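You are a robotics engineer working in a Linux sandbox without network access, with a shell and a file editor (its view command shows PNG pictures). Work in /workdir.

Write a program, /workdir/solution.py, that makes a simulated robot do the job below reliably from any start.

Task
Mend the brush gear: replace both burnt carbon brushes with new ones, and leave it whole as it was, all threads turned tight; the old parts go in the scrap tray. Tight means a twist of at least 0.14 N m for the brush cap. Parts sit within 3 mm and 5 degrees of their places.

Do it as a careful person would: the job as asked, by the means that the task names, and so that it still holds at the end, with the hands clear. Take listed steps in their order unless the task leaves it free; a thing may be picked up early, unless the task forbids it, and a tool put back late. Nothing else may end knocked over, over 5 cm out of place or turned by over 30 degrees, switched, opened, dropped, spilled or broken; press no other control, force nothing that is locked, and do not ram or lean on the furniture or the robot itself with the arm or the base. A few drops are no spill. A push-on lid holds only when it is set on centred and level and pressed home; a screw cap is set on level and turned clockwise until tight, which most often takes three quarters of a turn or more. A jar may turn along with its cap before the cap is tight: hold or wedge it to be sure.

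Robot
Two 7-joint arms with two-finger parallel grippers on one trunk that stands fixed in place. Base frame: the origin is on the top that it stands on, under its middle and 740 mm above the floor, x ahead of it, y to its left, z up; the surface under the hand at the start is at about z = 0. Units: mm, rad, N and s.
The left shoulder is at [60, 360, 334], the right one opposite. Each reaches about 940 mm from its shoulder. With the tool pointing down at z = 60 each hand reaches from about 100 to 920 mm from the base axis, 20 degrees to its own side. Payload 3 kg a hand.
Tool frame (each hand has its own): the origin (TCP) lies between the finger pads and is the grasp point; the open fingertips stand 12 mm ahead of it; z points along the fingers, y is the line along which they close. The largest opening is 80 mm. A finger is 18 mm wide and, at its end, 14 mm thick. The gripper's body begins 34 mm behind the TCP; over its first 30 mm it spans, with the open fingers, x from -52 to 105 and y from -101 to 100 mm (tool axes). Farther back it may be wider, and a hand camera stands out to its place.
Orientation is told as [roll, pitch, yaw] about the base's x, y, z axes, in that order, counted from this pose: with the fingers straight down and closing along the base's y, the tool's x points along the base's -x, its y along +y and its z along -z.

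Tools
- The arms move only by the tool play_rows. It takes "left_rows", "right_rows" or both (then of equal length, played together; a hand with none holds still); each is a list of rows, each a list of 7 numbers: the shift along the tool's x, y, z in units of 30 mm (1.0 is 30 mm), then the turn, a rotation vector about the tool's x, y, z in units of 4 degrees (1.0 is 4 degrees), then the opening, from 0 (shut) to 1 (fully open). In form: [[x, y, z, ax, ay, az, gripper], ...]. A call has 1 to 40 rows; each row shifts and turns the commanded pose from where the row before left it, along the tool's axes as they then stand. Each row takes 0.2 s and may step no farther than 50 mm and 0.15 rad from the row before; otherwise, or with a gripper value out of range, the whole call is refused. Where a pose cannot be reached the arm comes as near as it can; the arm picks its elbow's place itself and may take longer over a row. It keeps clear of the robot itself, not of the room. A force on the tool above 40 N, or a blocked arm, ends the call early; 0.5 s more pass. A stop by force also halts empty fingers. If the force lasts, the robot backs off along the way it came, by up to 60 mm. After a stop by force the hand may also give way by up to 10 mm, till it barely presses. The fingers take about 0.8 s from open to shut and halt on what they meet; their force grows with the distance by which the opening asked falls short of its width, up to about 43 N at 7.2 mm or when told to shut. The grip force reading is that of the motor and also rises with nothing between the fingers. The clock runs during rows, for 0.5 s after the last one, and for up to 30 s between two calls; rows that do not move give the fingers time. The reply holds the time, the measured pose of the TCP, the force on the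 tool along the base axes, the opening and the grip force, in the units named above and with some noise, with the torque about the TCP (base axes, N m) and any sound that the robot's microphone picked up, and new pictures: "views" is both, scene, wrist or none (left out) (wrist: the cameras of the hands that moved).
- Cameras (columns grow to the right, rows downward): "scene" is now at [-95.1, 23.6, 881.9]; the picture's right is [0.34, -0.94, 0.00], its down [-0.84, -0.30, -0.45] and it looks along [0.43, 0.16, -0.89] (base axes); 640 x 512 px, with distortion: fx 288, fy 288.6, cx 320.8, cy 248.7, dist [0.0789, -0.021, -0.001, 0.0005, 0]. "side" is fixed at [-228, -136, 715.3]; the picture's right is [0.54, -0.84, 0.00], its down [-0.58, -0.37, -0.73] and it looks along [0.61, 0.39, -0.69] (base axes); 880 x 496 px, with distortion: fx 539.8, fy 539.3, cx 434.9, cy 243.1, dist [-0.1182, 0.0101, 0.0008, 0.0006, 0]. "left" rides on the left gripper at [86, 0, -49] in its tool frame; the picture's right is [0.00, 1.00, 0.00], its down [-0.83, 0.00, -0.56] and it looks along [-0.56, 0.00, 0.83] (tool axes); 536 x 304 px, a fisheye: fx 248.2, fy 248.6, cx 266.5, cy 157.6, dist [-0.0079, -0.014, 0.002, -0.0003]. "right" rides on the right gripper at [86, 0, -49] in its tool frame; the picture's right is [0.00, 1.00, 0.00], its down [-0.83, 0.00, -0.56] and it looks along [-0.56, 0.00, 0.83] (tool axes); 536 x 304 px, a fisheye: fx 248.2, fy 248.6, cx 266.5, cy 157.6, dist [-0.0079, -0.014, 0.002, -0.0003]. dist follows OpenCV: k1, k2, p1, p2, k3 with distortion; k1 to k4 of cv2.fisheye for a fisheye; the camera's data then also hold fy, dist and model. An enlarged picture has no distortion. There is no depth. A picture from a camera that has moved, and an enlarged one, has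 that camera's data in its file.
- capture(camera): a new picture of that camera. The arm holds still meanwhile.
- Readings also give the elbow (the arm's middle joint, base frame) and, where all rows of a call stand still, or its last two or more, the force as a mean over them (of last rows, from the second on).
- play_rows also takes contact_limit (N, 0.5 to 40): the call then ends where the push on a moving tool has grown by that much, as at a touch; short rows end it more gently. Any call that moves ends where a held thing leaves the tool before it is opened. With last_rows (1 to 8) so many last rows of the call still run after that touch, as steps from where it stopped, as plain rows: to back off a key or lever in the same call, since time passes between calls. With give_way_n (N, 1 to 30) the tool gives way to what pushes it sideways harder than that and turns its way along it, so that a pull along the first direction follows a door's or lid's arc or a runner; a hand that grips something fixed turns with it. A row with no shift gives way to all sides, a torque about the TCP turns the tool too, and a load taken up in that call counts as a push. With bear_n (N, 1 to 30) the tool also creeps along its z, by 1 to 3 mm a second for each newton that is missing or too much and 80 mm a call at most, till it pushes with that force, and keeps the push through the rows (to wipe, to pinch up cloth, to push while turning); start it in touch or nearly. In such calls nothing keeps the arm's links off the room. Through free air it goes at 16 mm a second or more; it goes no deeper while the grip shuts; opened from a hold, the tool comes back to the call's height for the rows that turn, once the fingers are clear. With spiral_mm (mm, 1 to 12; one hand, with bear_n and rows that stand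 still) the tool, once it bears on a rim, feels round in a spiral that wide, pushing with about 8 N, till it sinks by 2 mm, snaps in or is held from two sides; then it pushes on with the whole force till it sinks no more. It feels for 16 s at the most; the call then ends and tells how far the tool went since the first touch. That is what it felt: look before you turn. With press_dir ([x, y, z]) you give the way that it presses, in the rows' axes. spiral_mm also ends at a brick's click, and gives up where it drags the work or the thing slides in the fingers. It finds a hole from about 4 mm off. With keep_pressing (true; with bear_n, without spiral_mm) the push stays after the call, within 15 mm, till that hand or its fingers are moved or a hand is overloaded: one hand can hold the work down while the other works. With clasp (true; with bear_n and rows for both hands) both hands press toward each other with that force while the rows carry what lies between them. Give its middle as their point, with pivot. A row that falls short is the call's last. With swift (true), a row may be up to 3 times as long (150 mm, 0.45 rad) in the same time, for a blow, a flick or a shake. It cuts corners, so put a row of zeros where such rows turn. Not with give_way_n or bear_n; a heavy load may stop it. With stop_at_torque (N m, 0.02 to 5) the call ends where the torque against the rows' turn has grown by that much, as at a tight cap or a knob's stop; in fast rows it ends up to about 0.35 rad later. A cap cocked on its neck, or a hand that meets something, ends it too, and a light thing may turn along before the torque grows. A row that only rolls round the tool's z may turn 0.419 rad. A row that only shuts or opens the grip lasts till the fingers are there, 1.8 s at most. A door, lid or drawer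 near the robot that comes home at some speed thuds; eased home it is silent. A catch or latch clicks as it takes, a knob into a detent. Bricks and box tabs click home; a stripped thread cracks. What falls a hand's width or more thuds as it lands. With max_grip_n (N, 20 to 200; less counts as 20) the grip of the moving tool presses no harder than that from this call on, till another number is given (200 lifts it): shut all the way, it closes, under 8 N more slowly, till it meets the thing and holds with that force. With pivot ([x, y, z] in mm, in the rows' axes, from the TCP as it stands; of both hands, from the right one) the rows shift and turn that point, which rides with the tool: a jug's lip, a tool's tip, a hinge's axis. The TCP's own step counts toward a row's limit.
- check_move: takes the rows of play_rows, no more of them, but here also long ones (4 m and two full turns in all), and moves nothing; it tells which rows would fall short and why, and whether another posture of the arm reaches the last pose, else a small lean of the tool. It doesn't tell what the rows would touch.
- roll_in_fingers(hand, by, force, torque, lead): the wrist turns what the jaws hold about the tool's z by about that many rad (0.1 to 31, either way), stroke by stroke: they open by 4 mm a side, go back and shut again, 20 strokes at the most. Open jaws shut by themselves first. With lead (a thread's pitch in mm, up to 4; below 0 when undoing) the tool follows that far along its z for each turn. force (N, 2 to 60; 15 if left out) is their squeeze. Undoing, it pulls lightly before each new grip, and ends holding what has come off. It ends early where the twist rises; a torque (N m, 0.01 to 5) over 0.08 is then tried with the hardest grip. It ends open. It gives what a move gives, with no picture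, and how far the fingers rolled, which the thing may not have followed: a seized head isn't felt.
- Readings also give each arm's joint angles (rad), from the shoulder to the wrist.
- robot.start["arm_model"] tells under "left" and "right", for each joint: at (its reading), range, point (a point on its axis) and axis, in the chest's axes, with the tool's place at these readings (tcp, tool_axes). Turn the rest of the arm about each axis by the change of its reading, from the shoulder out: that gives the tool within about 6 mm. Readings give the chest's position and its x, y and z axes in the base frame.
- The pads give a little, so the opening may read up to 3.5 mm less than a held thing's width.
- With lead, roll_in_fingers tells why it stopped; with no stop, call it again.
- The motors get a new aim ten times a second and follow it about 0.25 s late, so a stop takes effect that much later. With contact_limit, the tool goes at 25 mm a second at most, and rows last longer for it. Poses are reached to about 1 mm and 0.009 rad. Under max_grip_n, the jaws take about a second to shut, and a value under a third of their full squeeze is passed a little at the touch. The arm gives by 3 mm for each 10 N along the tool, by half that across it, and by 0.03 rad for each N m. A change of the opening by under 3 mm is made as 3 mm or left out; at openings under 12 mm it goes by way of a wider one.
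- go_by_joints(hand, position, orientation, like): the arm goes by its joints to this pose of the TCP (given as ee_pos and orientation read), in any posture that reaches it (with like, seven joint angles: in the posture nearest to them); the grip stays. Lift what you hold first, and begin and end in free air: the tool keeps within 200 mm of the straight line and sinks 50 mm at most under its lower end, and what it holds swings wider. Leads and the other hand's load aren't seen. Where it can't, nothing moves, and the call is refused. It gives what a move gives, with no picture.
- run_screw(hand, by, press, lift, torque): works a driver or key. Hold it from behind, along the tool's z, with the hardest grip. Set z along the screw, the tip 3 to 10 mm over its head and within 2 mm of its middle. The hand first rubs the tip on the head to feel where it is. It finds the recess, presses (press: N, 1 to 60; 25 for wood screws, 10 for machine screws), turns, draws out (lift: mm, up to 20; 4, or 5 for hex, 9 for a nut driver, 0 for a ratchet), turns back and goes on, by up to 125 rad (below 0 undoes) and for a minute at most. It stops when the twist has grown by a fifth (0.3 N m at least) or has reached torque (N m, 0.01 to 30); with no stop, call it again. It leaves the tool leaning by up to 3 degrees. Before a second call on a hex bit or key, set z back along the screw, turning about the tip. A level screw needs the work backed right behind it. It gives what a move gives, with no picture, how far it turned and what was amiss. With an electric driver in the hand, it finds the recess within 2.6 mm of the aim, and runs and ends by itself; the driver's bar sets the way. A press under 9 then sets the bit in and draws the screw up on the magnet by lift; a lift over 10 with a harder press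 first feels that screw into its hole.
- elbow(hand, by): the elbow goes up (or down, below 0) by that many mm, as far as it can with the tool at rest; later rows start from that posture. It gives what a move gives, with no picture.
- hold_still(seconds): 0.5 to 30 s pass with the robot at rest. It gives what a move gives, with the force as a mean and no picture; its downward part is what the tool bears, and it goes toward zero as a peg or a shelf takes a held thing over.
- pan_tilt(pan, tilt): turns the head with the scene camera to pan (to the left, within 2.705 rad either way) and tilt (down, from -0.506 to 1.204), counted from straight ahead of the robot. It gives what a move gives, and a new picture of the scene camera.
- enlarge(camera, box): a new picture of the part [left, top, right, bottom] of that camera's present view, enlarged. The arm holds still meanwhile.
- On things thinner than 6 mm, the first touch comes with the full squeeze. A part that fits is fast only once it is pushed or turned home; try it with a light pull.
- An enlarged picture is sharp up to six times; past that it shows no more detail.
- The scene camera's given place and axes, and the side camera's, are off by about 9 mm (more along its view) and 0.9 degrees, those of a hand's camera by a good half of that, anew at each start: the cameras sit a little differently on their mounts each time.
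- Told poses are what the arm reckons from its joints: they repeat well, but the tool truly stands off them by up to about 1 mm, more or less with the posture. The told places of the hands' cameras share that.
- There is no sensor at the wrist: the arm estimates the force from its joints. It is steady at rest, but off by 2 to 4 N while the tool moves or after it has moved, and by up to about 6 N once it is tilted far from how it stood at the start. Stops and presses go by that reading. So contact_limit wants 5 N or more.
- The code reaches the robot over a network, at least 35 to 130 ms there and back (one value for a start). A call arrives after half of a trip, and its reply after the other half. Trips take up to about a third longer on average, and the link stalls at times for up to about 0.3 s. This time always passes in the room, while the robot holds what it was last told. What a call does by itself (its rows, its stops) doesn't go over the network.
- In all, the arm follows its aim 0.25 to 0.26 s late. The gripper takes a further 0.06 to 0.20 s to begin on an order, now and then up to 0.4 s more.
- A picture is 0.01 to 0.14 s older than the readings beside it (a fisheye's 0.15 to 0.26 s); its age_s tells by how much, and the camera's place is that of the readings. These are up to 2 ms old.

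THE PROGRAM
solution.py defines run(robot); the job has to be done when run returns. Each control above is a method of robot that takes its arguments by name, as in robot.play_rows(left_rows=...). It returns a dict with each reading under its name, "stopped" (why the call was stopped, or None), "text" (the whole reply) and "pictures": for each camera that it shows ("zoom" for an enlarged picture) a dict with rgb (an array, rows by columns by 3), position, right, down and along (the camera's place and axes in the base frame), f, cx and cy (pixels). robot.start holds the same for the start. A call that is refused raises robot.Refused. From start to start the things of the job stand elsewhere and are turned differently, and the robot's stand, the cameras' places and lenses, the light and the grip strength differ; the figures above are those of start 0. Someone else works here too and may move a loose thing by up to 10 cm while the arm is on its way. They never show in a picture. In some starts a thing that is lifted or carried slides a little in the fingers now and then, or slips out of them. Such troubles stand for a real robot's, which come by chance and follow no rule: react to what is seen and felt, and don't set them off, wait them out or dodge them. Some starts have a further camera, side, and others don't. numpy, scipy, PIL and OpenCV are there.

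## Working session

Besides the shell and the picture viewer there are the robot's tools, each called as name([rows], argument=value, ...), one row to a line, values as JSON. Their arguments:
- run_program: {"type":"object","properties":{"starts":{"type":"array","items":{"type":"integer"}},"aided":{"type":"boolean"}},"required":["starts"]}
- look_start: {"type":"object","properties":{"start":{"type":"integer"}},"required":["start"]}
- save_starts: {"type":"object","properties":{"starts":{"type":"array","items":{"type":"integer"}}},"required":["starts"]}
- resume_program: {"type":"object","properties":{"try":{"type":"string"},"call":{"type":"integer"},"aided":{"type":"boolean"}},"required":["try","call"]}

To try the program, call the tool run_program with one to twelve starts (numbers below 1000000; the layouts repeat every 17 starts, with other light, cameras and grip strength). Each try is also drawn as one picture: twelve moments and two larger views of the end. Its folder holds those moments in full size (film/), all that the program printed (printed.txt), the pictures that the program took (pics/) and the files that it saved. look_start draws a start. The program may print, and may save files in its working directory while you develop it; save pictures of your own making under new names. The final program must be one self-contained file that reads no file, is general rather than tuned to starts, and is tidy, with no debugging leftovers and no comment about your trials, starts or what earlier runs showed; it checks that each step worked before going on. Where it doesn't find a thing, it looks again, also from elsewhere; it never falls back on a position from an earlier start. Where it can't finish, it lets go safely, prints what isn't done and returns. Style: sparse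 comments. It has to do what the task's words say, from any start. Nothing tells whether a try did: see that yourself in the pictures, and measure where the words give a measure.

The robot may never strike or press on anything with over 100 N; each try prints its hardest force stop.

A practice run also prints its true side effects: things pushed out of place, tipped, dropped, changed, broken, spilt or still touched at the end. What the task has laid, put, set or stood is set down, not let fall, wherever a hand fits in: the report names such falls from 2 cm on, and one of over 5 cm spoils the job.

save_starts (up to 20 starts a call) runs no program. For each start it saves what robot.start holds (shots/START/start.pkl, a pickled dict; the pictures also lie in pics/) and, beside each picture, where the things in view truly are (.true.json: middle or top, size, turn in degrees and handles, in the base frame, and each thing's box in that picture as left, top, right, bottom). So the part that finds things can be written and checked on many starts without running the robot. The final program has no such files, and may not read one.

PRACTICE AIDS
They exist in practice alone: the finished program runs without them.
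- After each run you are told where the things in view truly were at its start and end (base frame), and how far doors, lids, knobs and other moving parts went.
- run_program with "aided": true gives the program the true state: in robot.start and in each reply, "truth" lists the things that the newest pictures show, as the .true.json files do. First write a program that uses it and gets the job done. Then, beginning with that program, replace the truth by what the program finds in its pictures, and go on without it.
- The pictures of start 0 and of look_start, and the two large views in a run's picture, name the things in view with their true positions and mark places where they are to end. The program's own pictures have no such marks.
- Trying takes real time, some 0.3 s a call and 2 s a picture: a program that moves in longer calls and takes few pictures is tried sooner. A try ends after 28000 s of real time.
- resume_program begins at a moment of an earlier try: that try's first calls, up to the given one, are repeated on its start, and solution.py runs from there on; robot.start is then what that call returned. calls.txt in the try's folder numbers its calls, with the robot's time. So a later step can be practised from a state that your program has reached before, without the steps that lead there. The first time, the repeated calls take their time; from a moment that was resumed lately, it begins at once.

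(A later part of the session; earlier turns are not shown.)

```bash
cd /workdir; cat dev/room.py dev/sight.py dev/shapes.py
```

```text
CELL, TALL, LOW, LEAFLET_SLOPE = 3.0, 400.0, 34.0, 1.85
LEVELS = (300, 260, 220, 190, 160, 130, 110, 90, 75, 60, 50, 40, 32, 25, 18, 12, 6, 0)
PALM = np.array([(x, y, z) for x, z in ((-32, -90), (-28, -60), (-21, -34), (-7, -34), (7, -34), (21, -34), (28, -60), (32, -90))
                 for y in np.linspace(-101, 101, 18)]
                + [(x, y, z) for x, z in ((-53, -80), (-53, -62), (-53, -44), (-41, -44), (-31, -44), (45, -80), (58, -74),
                                          (72, -62), (84, -50), (96, -48), (105, -57), (112, -68), (108, -84))
                   for y in (-19, -6, 6, 19)]
                + [(r * math.cos(a), r * math.sin(a), z) for r, z in ((60, -115), (60, -150), (60, -185), (60, -230), (60, -280))
                   for a in np.radians(np.arange(0, 360, 15))], float)
WRIST_JOINT = np.array([rot_z(a) @ [88, 0, 0] for a in np.radians(np.arange(0, 360, 20))])
TIP = np.array([(x, y, 12) for x in range(-9, 10, 3) for y in (0, 4, 7, 10, 14)], float)
SHANK = np.array([(x, y, z) for x in range(-10, 11, 4)
                  for y, z in ((4, 2), (14, 2), (4, -7), (16, -7), (9, -16), (20, -16), (24, -25), (28, -33))], float)


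class Thing:
    """A loose thing: where it rests (None while it is held or lost), and its seat in the gear if it has one."""

    def __init__(self, kind, pose, seat=None):
        self.kind, self.pose, self.seat = kind, pose, seat

    @property
    def seated(self):
        return self.seat is not None and (abs(self.pose.p - self.seat.p) < (6, 6, 15)).all()


class Room:
    """The gear, the loose things of the job, and a bound on the height of everything else."""

    def __init__(self, gear, tint, shoulder):
        self.gear, self.tint, self.shoulder, self.things = gear, tint, shoulder, []
        self.holders = [gear * flat(u, 0, 0, 0) for u in HOLDERS]
        self.cells = grid(-200, 950, -500, 800, CELL, 0)
        # What is not seen counts as tall behind the gear, where the leaflets stand, but not round the arm's own foot.
        behind = (gear.local(self.cells)[..., 1] < PLATE[2]) & (np.linalg.norm(self.cells[..., :2] - shoulder, axis=-1) > 280)
        self.bound = np.where(behind, TALL, LOW).astype(np.float32)
        self.bound[self.on_plate(self.cells, 4)] = 0

    def add(self, kind, pose, seat=None):
        self.things.append(Thing(kind, pose, seat))
        return self.things[-1]

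    def on_plate(self, pts, grow=0.0):
        return over(FRAME[0], self.gear, pts, grow)

    def floor(self, pts):
        """The height at which a thing would rest."""
        floor = np.maximum(PLATE_TOP * self.on_plate(pts), DECK_TOP * over(FRAME[1], self.gear, pts))
        for tray in self.things:
            if tray.kind is TRAY and tray.pose is not None:
                floor = np.maximum(floor, TRAY_FLOOR * over(TRAY.shape[0], tray.pose, pts))
        return floor

    def solids(self, but=None):
        loose = [(t.kind.shape, t.pose) for t in self.things if t.pose is not None and t is not but]
        return [(FRAME, self.gear)] + [(HOLDER, pose) for pose in self.holders] + loose

    def prepare(self, views, but=None):
        """Marks in each view its colours and what the known things hide."""
        for view in views:
            paint(view, self.tint)
            view.depth, view.levels = depth_of(view, self.solids(but)), {1: view}
        return views

    def carve(self, view):
        """Lowers the bound wherever the view sees through to the bare table or to a known thing."""
        free = depth_of(view, self.solids(), 2.5)
        free[free > 9e3] = 0
        small = [(t.kind.shape, t.pose) for t in self.things if t.pose is not None and t.kind.size < 35 and t.pose.p[2] < 40]
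        free[bare_table(view, self.tint) | (depth_of(view, small, 5) < 9e3)] = 1e4
        free = cv2.erode(free * view.clear, np.ones((2, 2)))
        cells = np.nonzero(self.bound > 0)
        pts, low = self.cells[cells], self.bound[cells]
        for z in LEVELS:
            left = np.flatnonzero(low > z)
            at = pts[left] + z * UP
            far = view.pose.local(at)[:, 2]
            low[left[(far > 20) & (far < 900) & (far < sample(free, view.project(at), cv2.INTER_NEAREST))]] = z
        self.bound[cells] = low

    def trim_leaflet(self):
        """Finds the foot of the leaflet that leans back behind the gear, and bounds the heights by its slope."""
        at = self.gear.local(self.cells)[..., :2]
        near = (abs(at - (130, -175)) < (200, 110)).all(-1)
        lines = []
        for a in np.radians(np.arange(-24, 25)):
            back = (at - (130, 0)) @ vec(math.sin(a), -math.cos(a))
            row = (back[near] / CELL).astype(int).clip(0)
            bare = np.bincount(row, self.bound[near] == 0) / np.maximum(np.bincount(row), 100)
            edge = np.correlate(bare, np.r_[np.full(4, 1 / 4), np.full(8, -1 / 8)])
            lines.append((edge.max(), back - (edge.argmax() + 4) * CELL))
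        edge, back = max(lines, key=lambda line: line[0])
        if edge > 0.6:
            card = np.where(at[..., 0] < 340, np.maximum(LOW, LEAFLET_SLOPE * (back + 6)), TALL)
            self.bound = np.minimum(self.bound, card).astype(np.float32)

    def index(self, pts):
        at = np.round((pts[..., :2] - self.cells[0, 0, :2]) / CELL).astype(np.int32)
        return np.clip(at, 0, np.array(self.bound.shape) - 1)

    def heights(self, but=None):
        top = self.bound.copy()
        for shape, pose in self.solids(but):
            for part in shape:
                box, layer = pose(part.corners), np.zeros_like(top)
                cv2.fillConvexPoly(layer, cv2.convexHull(self.index(box)[:, ::-1].astype(np.int32)), float(box[:, 2].max()))
                top = np.maximum(top, layer)
        return top

    def gauge(self, opening, load=None, but=None, margin=0):
        """A function that tells how far the hand and its load are above everything at a goal."""
        top = self.heights(but)
        tips, shanks = (np.vstack([(pts + [0, opening / 2, 0]) * [1, side, 1] for side in (-1, 1)]) for pts in (TIP, SHANK))
        sets = [(tips, margin), (shanks, margin + 3), (PALM, margin + 8)] + ([] if load is None else [(load, margin + 3)])
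        sets = [(pts, cv2.dilate(top, disc(grow))) for pts, grow in sets]
        under_arm = cv2.dilate(top, disc(45))

        def gap(goal):
            pose = tool(goal)
            back = np.r_[self.shoulder - goal[:2], 0] / math.dist(self.shoulder, goal[:2])
            joint = pose(WRIST + WRIST_JOINT[WRIST_JOINT @ pose.R.T @ back > 0]) - 60 * UP
            parts = [(pose(pts), under) for pts, under in sets] + [(np.r_[joint, joint + 80 * back + 50 * UP], under_arm)]
            return min((at[:, 2] - under[tuple(self.index(at).T)]).min() for at, under in parts)

        return gap

    def open_places(self):
        """Places on the bare table, and the room round each."""
        room = cv2.distanceTransform((self.heights() < 1).astype(np.uint8), cv2.DIST_L2, 5)[::6, ::6] * CELL
        return self.cells[::6, ::6][room > 0], room[room > 0]


def over(part, pose, pts, grow=0.0):
    at = pose.local(pts)[..., :2]
    return ((at > part.corners.min(0)[:2] - grow) & (at < part.corners.max(0)[:2] + grow)).all(-1)


def disc(radius):
    return cv2.getStructuringElement(cv2.MORPH_ELLIPSE, (2 * round(radius / CELL) + 1,) * 2)


LIKELY, SURE = 0.22, 0.5


def hues(rgb, tint):
    """Brightness, redness and yellowness as against the table top."""
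    c = rgb / tint.astype(np.float32)
    return c.mean(-1), np.log(c[..., 0] / c[..., 1]), np.log(c[..., 1] / c[..., 2])


def paint(view, tint):
    light, red, yellow = hues(view.soft, tint)
    view.colour = {
        "dark": ramp(light, 0.8, 0.62) * ramp(abs(red), 0.2, 0.12) * ramp(yellow, 0.15, 0.03),
        "brass": np.maximum(ramp(yellow, 0.1, 0.3), ramp(view.soft[..., 0], 235, 250)),
        "red": ramp(red, 0.18, 0.3) * ramp(yellow, 0.1, 0.0),
        "rust": ramp(light, 0.68, 0.54) * ramp(red, 0.03, 0.09) * ramp(red, 0.33, 0.26) * ramp(yellow, 0.1, 0.03),
        "soot": ramp(light, 0.85, 0.7) * ramp(abs(red - 0.03), 0.12, 0.08) * ramp(abs(yellow), 0.16, 0.1),
    }


def bare_table(view, tint):
    light, red, yellow = hues(cv2.GaussianBlur(view.soft, (0, 0), 1.5), tint)
    slope = np.linalg.norm(view.slope, axis=-1)
    even = (slope < max(0.035, 4.5 * view.grain)) & (light > 0.45) & (abs(red) < 0.1) & (abs(yellow - 0.03) < 0.15)
    even = cv2.morphologyEx((even * view.clear).astype(np.uint8), cv2.MORPH_OPEN, np.ones((3, 3)))
    _, label = cv2.connectedComponents(even, connectivity=4)
    area = np.bincount(label.ravel())
    keep = (area > 400) & (np.bincount(label.ravel(), yellow.ravel()) > -0.085 * area)
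    keep[0] = False
    return cv2.morphologyEx(keep[label].astype(np.uint8), cv2.MORPH_CLOSE, np.ones((3, 3))) > 0


def depth_of(view, solids, grow=0.0):
    """For each pixel, the depth of the nearest of some (shape, pose) pairs."""
    depth = np.full((view.h, view.w), 1e4, np.float32)
    for shape, pose in solids:
        eye = pose.inv() * view.pose
        for part in shape:
            px = view.project(pose(part.corners))
            (x0, y0), (x1, y1) = np.clip([px.min(0) - 30, px.max(0) + 30], 0, [view.w, view.h]).astype(int)
            rays = np.dstack([(grid(x0, x1, y0, y1, 1, 0)[..., :2] - view.c) / view.f, np.ones((x1 - x0, y1 - y0))])
            keep = slice(None) if len(part.normals) < 12 else np.r_[:len(part.normals) - 2:4, -2, -1]
            rate = (rays @ (part.normals[keep] @ eye.R).T).astype(np.float32)
            t = (part.offsets + grow - part.normals @ eye.p)[keep].astype(np.float32) / np.where(rate == 0, 1e-9, rate)
            enter, leave = np.where(rate < 0, t, 0).max(-1), np.where(rate >= 0, t, 1e4).min(-1)
            depth[y0:y1, x0:x1] = np.minimum(depth[y0:y1, x0:x1], np.where(enter < leave, enter, 1e4).T)
    return depth


def likeness(view, kind, pose, shifts):
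    """How well a view shows a thing at each shift of its pose, and how much of it would be in sight."""
    pts, _, normal, _ = outline(view, kind.shape, pose)
    if len(pts) < 8:
        return np.zeros(len(shifts)), np.zeros(len(shifts))
    px, seen = view.shows(pose(pts) + shifts[:, None])
    edges = (ramp(edge_strength(view, px, normal), view.grain, view.grain + 0.1) * seen).sum(1) / (seen.sum(1) + 4)
    score = edges
    for part in kind.shape:
        skin = faces(view, kind.shape, part, pose) if part.colour else ()
        if len(skin):
            px, part_seen = view.shows(pose(skin) + shifts[:, None])
            share = ((sample(view.colour[part.colour], px) * part_seen).sum(1) + 0.5) / (part_seen.sum(1) + 1)
            mere_stripe = part is not kind.shape[0] and pose.R[2, 2] < 0.5
            score = score * (0.5 + 0.5 * share if mere_stripe else share)
    return score, seen.mean(1) * min(1.0, len(pts) / len(kind.shape[0].marks) * 3)


def rate(views, kind, pose, shifts=np.zeros((1, 3))):
    score, weight = np.array([likeness(view, kind, pose, shifts) for view in views]).transpose(1, 0, 2)
    return (score * weight ** 2).sum(0) / ((weight ** 2).sum(0) + 0.1)


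def seeds(views, kind, rest, pts, off_plate):
    """For each cell of a grid, how much the views agree that a thing rests there."""
    def votes(colour, heights):
        total, count = 0, 0.3 * len(heights)
        for z in heights:
            for view in views:
                px, seen = view.shows(pts + z * UP)
                total, count = total + sample(view.colour[colour], px) * seen, count + seen
        return total / count

    pose = kind.resting(0, 0, 0, 0, kind.rests[rest])
    score, half, colours = 1.0, np.zeros(2), set()
    for part in kind.shape:
        box = pose(part.corners)
        if part.colour and np.hypot(*box.mean(0)[:2]) < 5:
            low, high = box[:, 2].min(), box[:, 2].max()
            score = score * votes(part.colour, [high] if high - low < 5 else low + (high - low) * vec(0.3, 0.8))
            half, colours = np.maximum(half, np.ptp(box, axis=0)[:2] / 2), colours | {part.colour}
    if colours == {"dark"}:
        score = score * off_plate
    return stamp(score, 2 * kind.step, half, np.arange(0, math.pi, rad(15)))[0]


def match(views, kind, at, floor, span, rests=None):
    """The best resting pose of a thing within `span` of a place, and its score."""
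    def sharpness(view):
        _, seen = view.shows(at + np.outer([floor + 10, floor + 45], UP))
        return seen.any() * view.f / np.linalg.norm(view.pose.p - at)

    views = sorted((view for view in views if sharpness(view) > 0), key=sharpness, reverse=True)[:4]
    if not views:
        return None, 0.0
    coarse = [view.coarser(1.6 / kind.step / sharpness(view)) for view in views[:3]]
    shifts = grid(-span, span + 0.1, -span, span + 0.1, kind.step, 0).reshape(-1, 3)
    tries = []
    for rest in range(len(kind.rests)) if rests is None else rests:
        reach = np.linalg.norm((kind.corners @ kind.rests[rest].T)[:, :2], axis=1).max()
        options = []
        for yaw in np.arange(0, max(kind.period[rest], 0.01), min(rad(15), 3.5 * kind.step / reach)):
            pose = kind.resting(at[0], at[1], floor, yaw, kind.rests[rest])
            score = rate(coarse, kind, pose, shifts)
            options.append((score.max(), pose.moved(shifts[score.argmax()])))
        tries += sorted(options, key=lambda o: -o[0])[:2]
    top = max(score for score, _ in tries)
    poses = [fit(views, kind.shape, pose, span=2 * kind.step)[0] for score, pose in tries if score >= 0.7 * top]
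    return max(((pose, rate(views, kind, pose)[0]) for pose in poses), key=lambda found: found[1])


def search(views, kind, room, middle, radius, count, under):
    """Where the views may show `count` things of a kind: poses with their scores, the likeliest first."""
    pts = grid(-radius, radius, -radius, radius, 2 * kind.step, 0) + vec(middle[0], middle[1], 0)
    pts[..., 2] = room.floor(pts)
    off_plate = ~room.on_plate(pts, 12) | (pts[..., 2] > PLATE_TOP)
    possible = room.bound[tuple(np.moveaxis(room.index(pts), -1, 0))] < under
    for other in room.things:
        if other.kind is kind and other.pose is not None:
            possible &= np.linalg.norm((pts - other.pose.p)[..., :2], axis=-1) > kind.size
    found = []
    for rest in range(len(kind.rests)):
        if sum(score > SURE for _, score in found) >= count:
            break
        hint = seeds(views, kind, rest, pts, off_plate) * possible
        for _ in range(3 + 2 * count):
            for pose, score in found:
                hint[np.linalg.norm((pts - pose.p)[..., :2], axis=-1) < kind.size * (score > SURE)] = 0
            cell = np.unravel_index(hint.argmax(), hint.shape)
            if hint[cell] < 0.15 or sum(score > SURE for _, score in found) >= count:
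                break
            at = pts[cell]
            pose, score = match(views, kind, at * [1, 1, 0], at[2], 0.45 * kind.size, [rest])
            trace_seed(kind, rest, at, hint[cell], pose, score)
            hint[np.linalg.norm(pts - at, axis=-1) < 0.7 * kind.size] = 0
            if score > LIKELY:
                found.append((pose, score))
    best = []
    for pose, score in sorted(found, key=lambda f: -f[1]):
        if all(np.linalg.norm((pose.p - other.p)[:2]) > 0.8 * kind.size for other, _ in best):
            best.append((pose, score))
    return best[:count + 2]


def in_hand(view, kind, grip):
    """A held thing's pose in a view given in the tool's frame; None if it has slid from `grip`."""
    coarse = [view.coarser(130 / view.f)]
    shifts = grid(-12, 13, -12, 13, 1, 0)[..., [0, 2, 1]].reshape(-1, 3)
    stayed = rate(coarse, kind, grip, shifts[np.linalg.norm(shifts, axis=1) < 1.5]).max()
    best = max(rate(coarse, kind, Pose((0, 0, 0), rotvec([0, rad(a), 0])) * grip, shifts).max() for a in range(-24, 25, 3))
    trace_hand(stayed, best)
    return fit([view], kind.shape, grip, SNUG, 2)[0] if best < 1.3 * stayed + 0.03 else None


class Kind:
    """A sort of loose thing: its parts, how it can rest, and across which widths and where along its z it is held."""

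    def __init__(self, name, shape, rests, period, step, widths=(), holds=(0,)):
        self.name, self.shape, self.rests, self.period, self.step = name, shape, rests, period, step
        self.widths, self.holds, self.hold = widths, holds, holds[0]
        self.corners = np.vstack([part.corners for part in shape])
        self.skin = np.vstack([self.corners] + [part.skin[:, 0] for part in shape])
        self.size = np.linalg.norm(np.ptp(self.corners, axis=0)) / 2

    def resting(self, x, y, floor, yaw, rest=np.eye(3)):
        R = rot_z(yaw) @ rest
        return Pose((x, y, floor - (self.corners @ R[2]).min()), R)


ALL, HALF, FULL = "top side foot crease", math.pi, 2 * math.pi
ON_END, ON_FACE, ON_EDGE, ON_HEAD = np.eye(3), rotvec([0, HALF / 2, 0]), rotvec([HALF / 2, 0, 0]), rotvec([HALF, 0, 0])

# The gear's frame lies on the table under the middle of the guard; x points away from the rotor.
PLATE = (-213.6, 115.3, -59.2, 55.3)
PLATE_TOP, DECK_TOP, NECK_TOP, TRAY_FLOOR = 8.0, 74.0, 88.0, 4.0
HOLDERS, BRUSH_SEAT, CAP_SEAT, GUARD_SEAT, CAP_LEAD = (35.0, -35.0), 81.0, 94.0, 93.4, 2.0
FRAME = [block(*PLATE, 0, PLATE_TOP), block(-63.5, 63.5, -54.6, 27.8, 65, DECK_TOP),
         block(-210, -63, -28, 28, 8, 70, ""), block(63, 99, -20, 20, 8, 64, ""), block(-56, 56, -50, 20, 8, 65, "")]
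HOLDER = [drum(0, 18.5, DECK_TOP, 80, "top crease"), drum(0, 14.5, 80, NECK_TOP, "top"),
          block(-6.5, 6.5, -10.5, 10.5, NECK_TOP - 1, NECK_TOP, "top crease", None, 1.0)]


def guard_at(z):
    return [block(-58.5, 58.5, -23.5, 23.5, z - 19.4, z + 19.4, ALL, "brass"), block(-22, 22, -7, 7, z + 18.6, z + 40.6, "", "brass")]


def brush_of(body, head):
    return [block(-6, 6, -10, 10, -23, 20.6, "top side foot", body), block(-6, 6, -10, 10, 20.6, 23, ALL, head, 2)]


GUARD = Kind("guard", guard_at(0), [ON_END, ON_EDGE], (HALF, FULL), 3, (43.7, 13.4), [36.6])
CAP = Kind("brush cap", [drum(0, 18.8, -14, 11.5, "top side foot", "dark"), drum(0, 17, 11.5, 14, "top crease"),
                         drum(0, 15, -14, -13, "foot crease")], [ON_END, ON_FACE, ON_HEAD], (0, FULL, 0), 2, (37, 37), [6, 0, -6])
NEW, BURNT = (Kind(name, brush_of(*colours), [ON_END, ON_FACE, ON_EDGE], (HALF, FULL, FULL), 1.5, (11.8, 19.8), [21, *range(-16, 17, 4)])
              for name, *colours in (("new brush", "dark", "brass"), ("burnt brush", "rust", "soot")))
WALLS = [(-64, 64, 47, 49), (-64, 64, -49, -47), (67, 69, -44, 44), (-69, -67, -44, 44)]
TRAY = Kind("scrap tray", [block(-66, 66, -46, 46, 0, TRAY_FLOOR, "foot", "red", 6)]
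            + [block(*wall, TRAY_FLOOR, 30, "top", None, 6) for wall in WALLS], [ON_END], (HALF,), 4)
GEAR = FRAME + guard_at(GUARD_SEAT)
```

```bash
cd /workdir; cat dev/arm.py dev/dbg.py dev/dbg_end.py; cat build.sh ev.sh mv.sh
```

```text
WRIST = vec(0, 0, -210)
FINGER = np.array([(x, y, z) for x in (-10, 10) for y, z in ((0, 13), (15, 13), (50, -34), (8, -34), (0, -10))], float)


class Trouble(Exception):
    """The job cannot go on."""


class Lost(Trouble):
    """A thing is not where it should be: gone from its place or from the fingers."""


class Turned(Trouble):
    """A thing is in its place but rests otherwise than was thought."""


class Blocked(Trouble):
    """The arm has not got to where it was sent."""


def tool(goal):
    """Tool pose of a goal [x, y, z, yaw, pitch]; a positive pitch raises the camera's side."""
    return Pose(goal[:3], rot_z(goal[3]) @ rotvec([0, goal[4], 0]) @ DOWN0)


def shifted(goal, shift):
    return np.r_[goal[:3] + shift, goal[3:]]


def backed(goal, by):
    return shifted(goal, -by * tool(goal).R[:, 2])


class Arm:
    def __init__(self, robot, side):
        self.robot, self.side = robot, side
        model = robot.start["arm_model"][side]
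        self.shoulder, self.height = vec(*model["point"][0][:2]), robot.start["chest position"][2]
        self.roll_range = model["range"][6]
        self.mount, self.holding = np.zeros(6), False
        self.read(robot.start)
        self.axes = self.at.R
        pic = robot.start["pictures"][side]
        self.lens = self.at.inv() * camera_pose(pic)
        self.lens_f, self.lens_centre, self.frame = pic["f"], vec(pic["cx"], pic["cy"]), vec(*pic["rgb"].shape[1::-1])
        self.opening = 80.0

    def read(self, reply):
        turn = Rotation.from_euler("xyz", reply[self.side + "_orientation"]).as_matrix()
        self.at = Pose(reply[self.side + "_ee_pos"], turn @ DOWN0)
        self.width = reply[self.side + "_width"]
        self.force = vec(*reply[self.side + "_force"])
        self.torque = vec(*reply[self.side + "_wrist_torque"])
        self.elbow = vec(*reply[self.side + "_elbow"])
        self.joints = reply[self.side + "_joint angles"]
        self.reply = reply
        return reply

    def heading(self, p):
        return math.atan2(p[1] - self.shoulder[1], p[0] - self.shoulder[0])

    def mid_yaw(self, p):
        return self.heading(p) - np.mean(self.roll_range)

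    def goal(self, p, yaw, pitch=0.0):
        mid = self.mid_yaw(p)
        return np.r_[p, mid + wrap(yaw - mid), pitch]

    def goal_of(self, pose):
        R = pose.R @ DOWN0
        return self.goal(pose.p, math.atan2(-R[0, 1], R[1, 1]), math.atan2(-R[2, 0], R[2, 2]))

    def roll_margin(self, goal):
        return np.ptp(self.roll_range) / 2 - abs(goal[3] - self.mid_yaw(goal))

    def strain(self, goal):
        """By about how many mm a goal takes the wrist too far out, too straight, or too near the robot's pole or an arm's foot."""
        wrist = tool(goal)(WRIST)
        way = wrist[:2] - self.shoulder
        far = math.hypot(*way)
        off_pole = way @ (self.shoulder[::-1] * [1, -1]) / far * np.sign(self.shoulder[1])
        return max(0, 140 - off_pole, 240 - math.dist(wrist[:2], self.shoulder * [1, -1]), 330 - far,
                   math.hypot(far, wrist[2] - self.height) - 770, 50 - 100 * self.roll_margin(goal),
                   400 * (tool(goal).R[:2, 2] @ way / far - 0.45))

    @property
    def here(self):
        goal = self.goal_of(Pose(self.at.p, self.axes))
        near = self.heading(self.at.p) - self.joints[6]
        goal[3] = near + wrap(goal[3] - near)
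        return goal

    def rows(self, goals, step=45.0, turn=0.14, pause=0):
        rows, last, pose = [], self.here, Pose(self.at.p, self.axes)
        for goal in goals:
            d = goal - last
            if goal is not goals[-1] and np.abs(d * [1, 1, 1, 50, 50]).max() < 0.5:
                continue
            count = math.ceil(max(np.linalg.norm(d[:3]) / step, np.hypot(*d[3:]) / turn, 1e-6))
            for i in range(1, count + 1):
                nxt = tool(last + d * i / count)
                hop = pose.inv() * nxt
                spin = Rotation.from_matrix(hop.R).as_rotvec()
                rows.append([*(hop.p / 30), *(spin / rad(4)), self.opening / 80])
                pose = nxt
            last = goal
            rows += self.still(pause)
        return rows

    def play(self, rows, **options):
        """Plays rows; returns why they were stopped, or None."""
        rows = np.array(rows, float).tolist()
        for i in range(0, len(rows), 40):
            part = rows[i:i + 40]
            stopped = self.read(self.robot.play_rows(**{self.side + "_rows": part}, **options))["stopped"]
            for row in part:
                self.axes = self.axes @ rotvec(vec(*row[3:6]) * rad(4))
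            off = Rotation.from_matrix(self.axes.T @ self.at.R).magnitude()
            if off > 0.03 or "now the measured one" in self.reply["text"]:
                self.axes = self.at.R
            trace(self, part, options)
            if self.holding and self.width < 5:
                self.holding = False
                raise Lost("a part has slipped from the fingers")
            if stopped:
                return stopped
        return None

    def shortfalls(self, *goals):
        """For each row of a way through some goals, whether the arm would fall short of it."""
        if min(self.roll_margin(goal) for goal in goals) < -0.3:
            return [True]
        rows = np.array(self.rows(goals, 150.0, 0.7)).tolist()
        try:
            short = self.robot.check_move(**{self.side + "_rows": rows}).get(self.side + " hand would fall short", "")
        except self.robot.Refused:
            return [True]
        trace_short(goals, short)
        return [str(i + 1) in re.findall(r"\d+", short.split("(")[0]) for i in range(len(rows))]

    def go(self, *goals, step=45.0, **options):
        return self.play(self.rows(goals, step), **options)

    def elbow_is_out(self):
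        shoulder = np.r_[self.shoulder, self.height]
        line = self.at(WRIST) - shoulder
        plane, upright_plane = np.cross(line, self.elbow - shoulder), np.cross(line, UP)
        return plane @ upright_plane < 0.7 * np.linalg.norm(plane) * np.linalg.norm(upright_plane)

    def reach(self, *goals, within=4.0):
        """Goes through free air and makes sure that it has arrived."""
        rows, stopped = self.rows(goals, pause=1), None
        # An elbow that has swung out round the robot's body would meet the wall: it is raised bit by bit.
        while rows and not stopped and self.elbow_is_out():
            self.read(self.robot.elbow(hand=self.side, by=300))
            stopped = self.play([rows.pop(0)])
        stopped = stopped or self.play(rows)
        for _ in range(2):
            off = abs(self.here - goals[-1])
            if not stopped and (np.linalg.norm(off[:3]) > within / 2 or off[3:].max() > 0.02):
                stopped = self.play(self.rows(goals[-1:], pause=1))
        if stopped or np.linalg.norm(self.at.p - goals[-1][:3]) > within:
            raise Blocked("the arm cannot get to where it is needed")

    def still(self, count=1):
        return [[0, 0, 0, 0, 0, 0, self.opening / 80]] * count

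    def open(self, opening):
        self.holding = False
        if abs(opening - self.opening) > 1:
            self.opening = min(opening, 80.0)
            self.play(self.still())

    def shut(self, narrowest, widest, force=200):
        self.opening = 0.0
        self.play(self.still(2), max_grip_n=force)
        if not narrowest - 3.5 < self.width < widest + 3.5:
            raise Lost("the fingers have missed a part")
        self.holding = True

    def roll(self, angle, lead=0.0, rate=0.41, **options):
        """Turns the tool about its own axis, clockwise as seen from behind, following a thread's lead."""
        count = math.ceil(abs(angle) / rate)
        row = [0, 0, lead * angle / FULL / count / 30, 0, 0, angle / count / rad(4), self.opening / 80]
        return self.play([row] * count, **options)

    def look(self, at=None, size=0.0):
        """An enlarged picture of the hand's camera: wide, or of what lies within `size` of a point."""
        middle, half = self.lens_centre, 150.0
        if at is not None:
            q = (self.at * self.lens * Pose(self.mount[:3], rotvec(self.mount[3:]))).local(at)
            off = np.hypot(q[0], q[1]) + 1e-6
            middle = middle + self.lens_f * math.atan2(off, q[2]) * q[:2] / off
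            half = np.clip(self.lens_f * math.atan(size / np.linalg.norm(q)), 45, half)
        middle = np.clip(middle, half, self.frame - half)
        box = np.r_[middle - half, middle + half].round().astype(int).tolist()
        view = View(self.robot.enlarge(camera=self.side, box=box)["pictures"]["zoom"], self.mount)
        for side in (-1, 1):
            view.cover(self.at((FINGER + [0, self.width / 2, 0]) * [1, side, 1]))
        return view


np.set_printoptions(suppress=True, precision=1, linewidth=200)
VERBOSE = True
LOGF = open('log.txt', 'w')
TRUTH = []


def log(*a):
    print(*a, file=LOGF, flush=True)


def extra(rep):
    t = rep['text'].split('\n')
    return [l for l in t if not l.startswith(('left_', 'right_', 'chest', 'head', 'time', 'stops so far', 'right joints', 'left joints'))]


def trace(arm, rows, options):
    h = arm.here
    log(f"  t{arm.reply['time']:.1f} n{len(rows)} p{arm.at.p} y{math.degrees(h[3]):.1f} p{math.degrees(h[4]):.1f} w{arm.width} f{arm.force} tz{arm.torque[2]} e{arm.elbow.round()}", options or '', *[e.replace('; the commanded pose is now the measured one', '').split('; the commanded pose now')[0] for e in extra(arm.reply)])


def pstr(pose):
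    return f"{pose.p} yaw{math.degrees(pose.yaw):.1f} z{(pose.R[:, 2] * 100).round()}"


NAMES = {'guard': 'brush guard', 'new brush': 'new carbon brush', 'burnt brush': 'burnt carbon brush'}


def tstr(job, kind, p):
    ts = [t for t in job.arm.truth if t['name'] == NAMES.get(kind.name, kind.name) and 'centre' in t]
    if not ts: return ''
    t = min(ts, key=lambda t: np.linalg.norm(vec(*t['centre'])[:2] - p[:2]))
    return f"TRUE {t['centre']} yaw{t['yaw']} tilt{t['tilt']}"


def trace_seed(kind, rest, at, m, pose, score):
    log(f'    seed {kind.name} {rest}@{at[0]:.0f},{at[1]:.0f}:{m:.2f}>{score:.2f}')


def trace_glance(job, kind, pose, found, score):
    log('GLANCE', job.arm.pic_no, kind.name, pstr(pose), '->', found and pstr(found), f'{score:.2f}', tstr(job, kind, pose.p))
    keep('glance', job, kind=kind.name, pose=(pose.p, pose.R))


def trace_pose(what, job, kind, pose):
    log(what.upper(), kind.name, pstr(pose), tstr(job, kind, pose.p), job.arm.mount * [1, 1, 1, 1e3, 1e3, 1e3] if what == 'gear' else '')
    if what in ('lost', 'found'): print(what, kind.name, pstr(pose), job.arm.reply['time']); keep(what, job, kind=kind.name)


HAND = [0, 0]


def trace_hand(a, b):
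    HAND[:] = a, b


def trace_note(*a):
    log('NOTE', *a)
    if a[0] in ('LOST', 'MISS', 'CLINGS'): print(*a)


def trace_short(goals, short):
    if short: log('    short', [(g[:3].round().tolist(), round(math.degrees(g[3])), round(math.degrees(g[4]))) for g in goals[-1:]], short[:130])


def trace_error():
    import traceback
    log(traceback.format_exc())


def trace_grip(job, grip, slid):
    d = Rotation.from_matrix(grip.R @ job.grip.R.T).as_rotvec(degrees=True)[1]
    log('GRIP', job.arm.pic_no, job.held.kind.name, job.grip.p, '->', grip.p - job.grip.p, f'{d:.1f} {HAND[0]:.2f} {HAND[1]:.2f}', 'SLID' * slid, pstr(job.arm.at * grip), tstr(job, job.held.kind, job.arm.at.p))
    if slid: print('slid', job.held.kind.name, job.arm.reply['time'])
    keep('grip', job, kind=job.held.kind.name)


def trace_sits(job, thing, pose, share, score):
    log('SITS', job.arm.pic_no, thing.kind.name, pose.p - thing.pose.p, f'{share:.2f} {score:.2f}', pose.p, tstr(job, thing.kind, pose.p))
    keep('sits', job, kind=thing.kind.name)


def keep(what, job, **more):
    import pickle
    P = lambda p: None if p is None else (p.p, p.R)
    r = job.room
    d = dict(what=what, call=CALLS[0], at=P(job.arm.at), width=job.arm.width, mount=job.arm.mount, grip=P(job.grip), truth=job.arm.truth, **more)
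    if r is not None:
        d.update(gear=P(r.gear), tint=r.tint, things=[(t.kind.name, P(t.pose)) for t in r.things])
        if what == 'step' and 'guard' in more['name']: d['bound'] = r.bound.astype(np.int16)
    with open('keep.pkl', 'ab') as f: pickle.dump(d, f)


def trace_holder(job, k, holder, share):
    log('HOLDER', k, (holder.p - job.room.holders[k].p) @ job.arm.axes, f'{share:.2f}')


def trace_step(job, name):
    log('STEP', name, job.arm.reply['time'], 'call', CALLS[0])
    keep('step', job, name=name)
    STRESS.update(job=job, step=name)
    if STRESS.get('tip'): _tip(job, name)
    if name == 'end': print('end', job.arm.reply['time'])


CALLS = [0]


class Counting:
    def __init__(self, robot):
        self._r = robot

    def __getattr__(self, name):
        f = getattr(self._r, name)
        if name in ('start', 'Refused'): return f
        def call(**k):
            CALLS[0] += 1
            r = f(**k)
            if name == 'enlarge':
                Arm.truth = r.get('truth', []); Arm.pic_no = CALLS[0]
            return r
        return call


Arm.truth = []
STRESS = {}
_play = Arm.play
_rng = np.random.default_rng()


def _stress(self, rows, **options):
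    job = STRESS.get('job')
    if job and self.holding and job.held and not options and len(rows) > 4 and abs(self.here[4]) < 0.1 and abs(rows[0][5]) < 3:
        key = (STRESS['step'], job.held.kind.name)
        if key not in STRESS and _rng.random() < STRESS['p'].get(key[1], 0):
            STRESS[key] = 1
            k = _rng.integers(1, len(rows))
            _play(self, rows[:k])
            log('NOTE TEST DROP', key, self.at.p); print('test drop', key[0], self.at.p.round())
            self.read(self.robot.play_rows(right_rows=[[0] * 6 + [(self.width + 10) / 80]] * 2))
            return _play(self, self.still(2))
    return _play(self, rows, **options)


def _tip(job, name):
    thing = {'screwing on cap 1': job.caps and job.caps[0], 'screwing on cap 2': job.caps and job.caps[1]}.get(name)
    if not thing: return
    real = job.slanted_grips
    try:
        if thing.kind is GUARD:
            job.slanted_grips = lambda t: [(0, job.arm.goal(grip_point(t, t.kind.hold, rad(48)), t.pose.yaw + s * HALF / 2, rad(48))) for s in (-1, 1)] if upright(t.pose) else real(t)
        elif name[-1] == '2':
            job.slanted_grips = lambda t: [(0, job.arm.goal(g[:3], g[3] + HALF * lying(t.pose), g[4])) for c, g in real(t)]
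        for _ in range(5):
            if upright(thing.pose) or name[-1] == '2' and lying(thing.pose):
                job.insist(thing, lambda: job.turn_up(thing))
        log('NOTE TEST TIPPED', pstr(thing.pose)); print('test tipped', name, pstr(thing.pose))
    except Trouble as why:
        trace_error(); print('test tip failed', why)
        if job.held: job.park(None, job.as_held())
    job.__dict__.pop('slanted_grips', None)


Arm.play = _stress
STRESS['tip'] = False
STRESS['p'] = {'new brush': 0.7, 'burnt brush': 0.3}


_run = run


def run(robot):
    try:
        _run(Counting(robot))
    except Exception:
        import traceback
        log(traceback.format_exc()); print(traceback.format_exc().strip().split('\n')[-1])
cd /workdir; cat dev/{geo,fit,shapes,coarse,calib,sight,room,arm,dbg,hand,job,dbg_end}.py > solution.py; python -m pyflakes solution.py 2>/dev/null || python -m py_compile solution.py
python dev/lint.py
# ev.sh run from-pattern [n] : events
grep -v '^ ' runs/$1/log.txt | sed -n "/$2/,\$p" | sed 's/z\[ *-\?0\. *-\?0\. *100\.\]//g; s/  */ /g; s/\.0\b//g' | cut -c1-190 | head -${3:-30}
# mv.sh run t0 t1 : all lines between two times
awk -v a=$2 -v b=$3 '/^  t/{t=substr($1,2)+0} t>=a&&t<=b' runs/$1/log.txt | grep -v '^    seed\|^  File\|^    [a-rt-z~^]' | sed 's/z\[ *-\?0\. *-\?0\. *100\.\]//g; s/  */ /g; s/\.0\b//g; s/(right hand)//; s/(the readings are from after the stop)//; s/hardest press.*: /HP /; s/tz[-0-9.]* //; s/contact_limit/cl/' | cut -c1-${4:-200}
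```

```bash
cd /workdir; cat dev/geo.py dev/fit.py dev/coarse.py dev/calib.py; cat dev/t32.py dev/sim.py dev/v1.py dev/ed.py
```

```text
import contextlib
import copy
import functools
import itertools
import math
import re

import cv2
import numpy as np
from scipy.optimize import least_squares
from scipy.spatial.transform import Rotation

UP = np.array([0.0, 0.0, 1.0])
DOWN0 = np.diag([-1.0, 1.0, -1.0])
rad = math.radians


def rotvec(v):
    return cv2.Rodrigues(np.asarray(v, float))[0]


def rot_z(a):
    return rotvec([0, 0, a])


def vec(*xyz):
    return np.array(xyz, float)


def wrap(a, period=2 * math.pi):
    return (a + period / 2) % period - period / 2


def ramp(x, zero, one):
    return np.clip((x - zero) / (one - zero), 0, 1)


class Pose:
    def __init__(self, p, R):
        self.p, self.R = np.array(p, float), np.array(R, float)

    def __call__(self, pts):
        return np.asarray(pts, float) @ self.R.T + self.p

    def __mul__(self, other):
        return Pose(self(other.p), self.R @ other.R)

    def local(self, pts):
        return (np.asarray(pts, float) - self.p) @ self.R

    def inv(self):
        return Pose(-self.R.T @ self.p, self.R.T)

    def moved(self, shift):
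        return Pose(self.p + shift, self.R)

    @property
    def yaw(self):
        return math.atan2(self.R[1, 0], self.R[0, 0])


def flat(x, y, z, yaw):
    return Pose((x, y, z), rot_z(yaw))


def camera_pose(pic):
    axes = np.column_stack([pic["right"], pic["down"], pic["along"]])
    return Pose(pic["position"], Rotation.from_matrix(axes).as_matrix())


class View:
    """An enlarged picture with its camera; `mount` is how the camera sits off its told place."""

    def __init__(self, pic, mount=None):
        self.pic = pic
        self.told, self.f, self.c = camera_pose(pic), pic["f"], vec(pic["cx"], pic["cy"])
        self.mount = np.zeros(6) if mount is None else mount
        self.soft = cv2.GaussianBlur(np.asarray(pic["rgb"], np.float32), (0, 0), 0.9) + 2
        self.h, self.w = self.soft.shape[:2]
        self.clear = np.pad(np.ones((self.h - 4, self.w - 4), np.float32), 2)
        level = cv2.GaussianBlur(self.soft.mean(-1), (0, 0), 3)[..., None] + 0.2 * np.median(self.soft)
        self.slope = np.dstack([np.gradient(self.soft, axis=1), np.gradient(self.soft, axis=0)]) / level
        self.depth, self.colour, self.levels = np.full((self.h, self.w), 1e4, np.float32), {}, {1: self}
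        self.grain = max(0.006, np.percentile(np.linalg.norm(self.slope[..., :3], axis=-1), 45))

    def coarser(self, scale):
        """The same view with about `scale` times as many pixels a side."""
        k = 2 ** -round(-math.log2(min(scale, 1)))
        if k not in self.levels:
            def shrink(img, how=cv2.INTER_AREA):
                return cv2.resize(img, None, fx=k, fy=k, interpolation=how)

            cx, cy = (self.c + 0.5) * k - 0.5
            small = View({**self.pic, "rgb": shrink(self.pic["rgb"]), "f": self.f * k, "cx": cx, "cy": cy}, self.mount)
            small.told = self.told
            small.clear *= shrink(self.clear) > 0.99
            small.depth = shrink(self.depth, cv2.INTER_NEAREST)
            small.colour = {name: shrink(img) for name, img in self.colour.items()}
            self.levels[k] = small
        return self.levels[k]

    @property
    def pose(self):
        return self.told * Pose(self.mount[:3], rotvec(self.mount[3:]))

    def project(self, pts, pose=None):
        q = (pose or self.pose).local(pts)
        return np.clip(q[..., :2] / np.maximum(q[..., 2:], 1e-3) * self.f + self.c, -1e4, 1e4)

    def shows(self, pts):
        """Pixels of some points, and whether neither a finger nor a known thing hides them."""
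        px = self.project(pts)
        return px, (sample(self.clear, px) > 0.99) & (self.pose.local(pts)[..., 2] < sample(self.depth, px) + 4)

    def cover(self, pts):
        hull = cv2.convexHull(self.project(pts).astype(np.int32))
        cv2.fillConvexPoly(self.clear, hull, 0)
        cv2.polylines(self.clear, [hull], True, 0, 5)


def sample(img, px, how=cv2.INTER_LINEAR):
    shape = px.shape[:-1]
    m = px.reshape(-1, 2).astype(np.float32)
    pad = 1024 - len(m) % 1024
    m = np.vstack([m, np.zeros((pad, 2), np.float32)]).reshape(-1, 1024, 2)
    out = cv2.remap(img, m, None, how, borderMode=cv2.BORDER_REPLICATE)
    out = out.reshape(-1, *img.shape[2:])
    return out[:len(out) - pad].reshape(*shape, *img.shape[2:])


def grid(x0, x1, y0, y1, step, z):
    x, y = np.meshgrid(np.arange(x0, x1, step), np.arange(y0, y1, step), indexing="ij")
    return np.stack([x, y, np.full(x.shape, z)], -1).astype(float)


class Prism:
    """A convex upright solid; `edges` names those that a picture shows, `colour` how its faces look."""

    def __init__(self, corners, z0, z1, edges="top side foot", colour=None, step=3.0):
        a = np.column_stack([corners, np.zeros(len(corners))])
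        b = np.roll(a, -1, 0)
        length = np.linalg.norm(b - a, axis=1)
        along = (b - a) / length[:, None]
        out = np.cross(along, UP)
        self.normals = np.vstack([out, UP, -UP])
        self.offsets = np.r_[(out * a).sum(1), z1, -z0]
        self.corners = np.vstack([a + z0 * UP, a + z1 * UP])
        sharp = "crease" in edges
        rim, post = UP * (not sharp), UP * (not sharp or len(a) > 8)
        marks = []
        for i in range(len(a)):
            for t in spread(length[i], step):
                if "top" in edges:
                    marks.append([a[i] + t * along[i] + z1 * UP, along[i], UP, out[i], rim])
                if "foot" in edges:
                    marks.append([a[i] + t * along[i] + z0 * UP, along[i], -UP, out[i], rim])
            if "side" in edges:
                marks += [[a[i] + (z0 + t) * UP, UP, out[i - 1], out[i], post] for t in spread(z1 - z0, step)]
        self.marks = np.array(marks).reshape(-1, 5, 3)
        self.colour = colour
        middle = a.mean(0)
        skin = [(a[i] + t * along[i] + (z0 + h) * UP, out[i])
                for i in range(len(a)) for t in spread(length[i], 2 * step) for h in spread(z1 - z0, 2 * step)]
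        skin += [(middle + k * (p - middle) + z * UP, way)
                 for p in a for k in (0.3, 0.6) for z, way in ((z0, -UP), (z1, UP))]
        self.skin = np.array(skin)

    def hides(self, pts, eye):
        room = self.offsets - 0.4 - pts @ self.normals.T
        rate = (eye - pts) @ self.normals.T
        t = room / np.where(np.abs(rate) < 1e-9, 1e-9, rate)
        return np.where(rate < 0, t, 0).max(1) < np.where(rate >= 0, t, 1).min(1)


def spread(length, step):
    count = max(1, round(length / step))
    return (np.arange(count) + 0.5) * length / count


def block(x0, x1, y0, y1, z0, z1, *more):
    return Prism([(x0, y0), (x1, y0), (x1, y1), (x0, y1)], z0, z1, *more)


def drum(x, radius, z0, z1, *more):
    a = np.radians(np.arange(0, 360, 7.5))
    return Prism(np.column_stack([x + radius * np.cos(a), radius * np.sin(a)]), z0, z1, *more)


def facing(marks, eye):
    ray = eye - marks[:, 0]
    one, two = (ray * marks[:, 2]).sum(-1) > 0, (ray * marks[:, 3]).sum(-1) > 0
    return np.where(marks[:, 4, 2] > 0, one ^ two, one | two)


def outline(view, shape, pose):
    """The edge points of a shape that a view shows: points, pixels, normals and pixels per mm."""
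    eye = pose.local(view.pose.p)
    marks = np.vstack([part.marks for part in shape])
    marks = marks[facing(marks, eye)]
    for part in shape:
        marks = marks[~part.hides(marks[:, 0], eye)]
    px, ok = view.shows(pose(marks[:, 0]))
    way = view.project(pose(marks[:, 0] + 0.2 * marks[:, 1])) - px
    normal = way[:, ::-1] * [1, -1] / (np.linalg.norm(way, axis=1, keepdims=True) + 1e-9)
    scale = view.f / np.linalg.norm(marks[:, 0] - eye, axis=1)
    return marks[ok, 0], px[ok], normal[ok], scale[ok]


def faces(view, shape, part, pose):
    eye = pose.local(view.pose.p)
    pts, normal = part.skin[:, 0], part.skin[:, 1]
    pts = pts[((eye - pts) * normal).sum(1) > 0.2 * np.linalg.norm(eye - pts, axis=1)]
    for other in shape:
        pts = pts[~other.hides(pts, eye)]
    return pts


def edge_strength(view, px, normal):
    """Relative change of colour across the given normals."""
    slope = sample(view.slope, px)
    across = slope[..., :3] * normal[..., :1] + slope[..., 3:] * normal[..., 1:]
    return np.linalg.norm(across, axis=-1)


def find_edges(view, px, normal, span):
    steps = np.linspace(-1, 1, 25)
    way = normal[:, None] * (span[:, None] * steps)[..., None]
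    side = normal[:, None, ::-1] * [1, -1]
    strength = np.mean([edge_strength(view, px[:, None] + way + k * side, normal[:, None]) for k in (-1.5, 0, 1.5)], 0)
    peak = (strength[:, 1:-1] >= strength[:, :-2]) & (strength[:, 1:-1] > strength[:, 2:])
    best = (np.sqrt(strength[:, 1:-1]) * peak * np.exp(-0.7 * steps[1:-1] ** 2)).argmax(1) + 1
    a, b, c = (strength[np.arange(len(px)), best + k] for k in (-1, 0, 1))
    at = steps[best] + np.clip(0.5 * (a - c) / np.minimum(a - 2 * b + c, -1e-9), -0.5, 0.5) * (steps[1] - steps[0])
    return px + normal * (at * span)[:, None], np.clip(b / (4 * view.grain) - 0.5, 0, 1) * peak.any(1)


def nudged(pose, change):
    return Pose(pose.p + change[:3], rotvec(change[3:]) @ pose.R)


ON_TABLE = vec(30, 30, 0, 0, 0, 0.5)
SNUG = vec(1, 0.7, 1.5, 0, 0.004, 0)
SEATED = vec(0.5, 0.5, 6, 0, 0, 0)
FREE = vec(10, 10, 10, 0.15, 0.15, 0.15)


def fit(views, shape, pose, freedom=ON_TABLE, span=3.0, mount=None):
    """Moves a shape's edges onto those in the views; returns its pose and the share that matches."""
    prior = np.r_[freedom, vec(6, 6, 6, 0.012, 0.012, 0.012) * (mount is not None)]
    free = np.flatnonzero(prior)
    x = np.r_[np.zeros(6), np.zeros(6) if mount is None else mount]
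    share = 0.0
    for reach in span * vec(1, 1, 0.7, 0.5, 0.35, 0.25, 0.2):
        found = []
        for view in views:
            pts, px, normal, scale = outline(view, shape, nudged(pose, x[:6]))
            if len(pts) > 3:
                wide = np.maximum(reach * scale, 2.5)
                found.append((view, pts, normal, wide, *find_edges(view, px, normal, wide)))
        if not found:
            return pose, 0.0

        def misses(x):
            at = nudged(pose, x[:6])
            own = Pose(x[6:9], rotvec(x[9:]))
            return np.concatenate([((v.project(at(pts), None if mount is None else v.told * own) - to) * n).sum(1)
                                   for v, pts, n, _, to, _ in found])

        wide, trust = (np.concatenate([f[k] for f in found]) for k in (3, 5))
        miss = misses(x)
        slope = np.column_stack([(misses(x + 1e-3 * prior * (np.arange(12) == k)) - miss) * 1e3 for k in free])
        move = np.zeros(len(free))
        for _ in range(5):
            left = miss + slope @ move
            weight = trust / (1 + (left / (0.3 * wide)) ** 2) ** 2 / wide ** 2
            move = -np.linalg.solve(slope.T @ (slope * weight[:, None]) + np.eye(len(free)),
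                                    slope.T @ (weight * miss) + x[free] / prior[free])
        x[free] += move * prior[free]
        if mount is not None:
            mount[:] = x[6:]
        share = np.mean(trust * (np.abs(left) < 0.5 * wide))
    return nudged(pose, x[:6]), share


def stamp(votes, step, half, turns):
    """How well a rectangle covers the votes round each cell of a grid at its best turn, and that turn."""
    gap = max(step, 0.35 * min(half))
    count = math.ceil((np.hypot(*half) + 4 * gap) / step)
    cells = grid(-count, count + 1, -count, count + 1, 1, 0) * step
    scores = []
    for a in turns:
        out = (np.abs(cells @ rot_z(a))[..., :2] - half).max(-1)
        core, ring = out < 0, (out > gap) & (out < 3.5 * gap)
        scores.append(cv2.filter2D(votes.astype(np.float32), -1, core / core.sum() - ring / ring.sum()))
    return np.max(scores, 0), turns[np.argmax(scores, 0)]


def yellowness(rgb):
    r, g, b = np.moveaxis(rgb, -1, 0)
    return ramp(np.log(g / b), 0.45, 0.75) * ramp(np.log(r / g), 0.55, 0.4) * (r > 0.9 * g)


def spot_gear(view, near=None):
    """Rough pose of the gear from its yellow guard: x points away from the rotor."""
    if near is None:
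        pts, turns = grid(0, 900, -500, 700, 4, 112), np.arange(0, math.pi, rad(5))
    else:
        pts, turns = grid(-140, 141, -140, 141, 4, 105) + near.p, near.yaw + np.radians(np.arange(-8, 9, 2))
    px, seen = view.shows(pts)
    score, yaw = stamp(sample(yellowness(view.soft), px) * seen, 4, (58, 24), turns)
    best = np.unravel_index(score.argmax(), score.shape)
    if score[best] < 0.55:
        return None
    poses = [flat(*pts[best][:2], 0, yaw[best] + turn) for turn in ((0, math.pi) if near is None else (0,))]
    rotor = grid(-200, -120, -40, 41, 8, 10)
    return min(poses, key=lambda g: np.median(sample(view.soft.mean(-1), view.project(g(rotor)))))


def calibrate(ring, others, mount, rough):
    """Finds the gear and, in `mount`, the camera's error; `ring` are views that differ by a roll of the hand."""
    seen = []
    for view in ring:
        start = spot_gear(view, rough)
        if start is not None:
            pose, share = fit([view.coarser(0.5)], GEAR, start, FREE, 9)
            pose, share = fit([view], GEAR, pose, FREE, 3)
            if share > 0.5:
                seen.append((view, pose))
    if len(seen) < 3:
        return None
    pts = np.vstack([part.corners for part in GEAR[1:]])

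    def misses(x):
        gear, own = flat(x[0], x[1], 0, x[2]), Pose(x[3:6], rotvec(x[6:]))
        return np.r_[np.ravel([view.project(gear(pts), view.told * own) - view.project(pose(pts)) for view, pose in seen]),
                     x[3:6] / 6, x[6:] / 0.01]

    x = least_squares(misses, np.r_[rough.p[:2], rough.yaw, mount], loss="soft_l1", x_scale="jac").x
    mount[:] = x[3:]
    gear, _ = fit(ring + others, GEAR, flat(x[0], x[1], 0, x[2]), vec(5, 5, 0, 0, 0, 0.05), 5, mount)
    gear, share = fit(ring, GEAR, gear, vec(5, 5, 0, 0.001, 0.001, 0), 2.5, mount)
    return flat(*gear.p, gear.yaw) if share > 0.5 else None
from sim import *
def at_event(run, what, n=-1):
    K=loadk(run); d=[d for d in K if d['what']==what][n]; b=[d for d in K if 'bound' in d][0]
    h=Handler(FakeRobot()); room=room_at(d); room.bound=b['bound'].astype(np.float32); h.room=room
    h.arm.shortfalls=lambda *g:[False]; h.arm.at=Pose(*d['at']); h.arm.axes=h.arm.at.R
    return h
if __name__=='__main__':
  ims=[]
  for s in (4,10,11):
    h=at_event(f'/workdir/runs/037_start{s}','found')
    cap=[t for t in h.room.things if t.kind is CAP and lying(t.pose)][0]
    ims.append(gmap(h.room))
    for name in ('slanted_grips','level_grips'):
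        for cost,goal in getattr(h,name)(cap):
            if abs(goal[4])>0.3 and name[0]=='l' or cost>0.3: continue
            op=2*round(spanned(cap,goal)/2)+12
            print(s,name,round(cost,1),goal[:3],np.degrees(goal[3:]),op,round(leeway(h.room.gauge(op,but=cap),goal),1),round(h.arm.roll_margin(goal),2),round(h.arm.strain(goal)))
  tile(ims,3)
# offline Handler with a fake arm
import os,sys; sys.path.insert(0,'/workdir/dev')
os.environ['PARTS']='geo fit shapes coarse calib sight room arm hand'
from t20 import *
import off
def trace_note(*a): print('NOTE',*a)
off.trace_note=trace_note
START=pickle.load(open(glob.glob('/workdir/shots/*/start.pkl')[0],'rb'))
class FakeRobot:
    start=START
    class Refused(Exception): pass
def handler(run,step):
    h=Handler(FakeRobot()); h.room=room_of(run,step); h.arm.shortfalls=lambda *g:[False]
    d=[d for d in loadk(run) if d['what']=='step' and d['name']==step][0]
    h.arm.at=Pose(*d['at']); h.arm.axes=h.arm.at.R
    return h
import sys; sys.path.insert(0,'/workdir/dev')
from off import *
out=[]
for a in sys.argv[1:]:
    r,c=a.split(':'); im=cv2.imread(pic('/workdir/runs/'+r,int(c))); im=cv2.resize(im,(420,420)); cv2.putText(im,a,(5,15),0,0.5,(0,255,255)); out.append(im)
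tile(out,min(4,len(out)))
def sub(f,a,b,n=1):
    p=f'/workdir/dev/{f.removesuffix(".py")}.py'; s=open(p).read()
    assert s.count(a)>=1, (f,a[:60])
    assert n!=1 or s.count(a)==1, ('many',f,a[:60])
    open(p,'w').write(s.replace(a,b))
def between(f,a,b,new):
    p=f'/workdir/dev/{f.removesuffix(".py")}.py'; s=open(p).read()
    i=s.index(a); j=s.index(b,i) if b else len(s)
    open(p,'w').write(s[:i]+new+s[j:])
```

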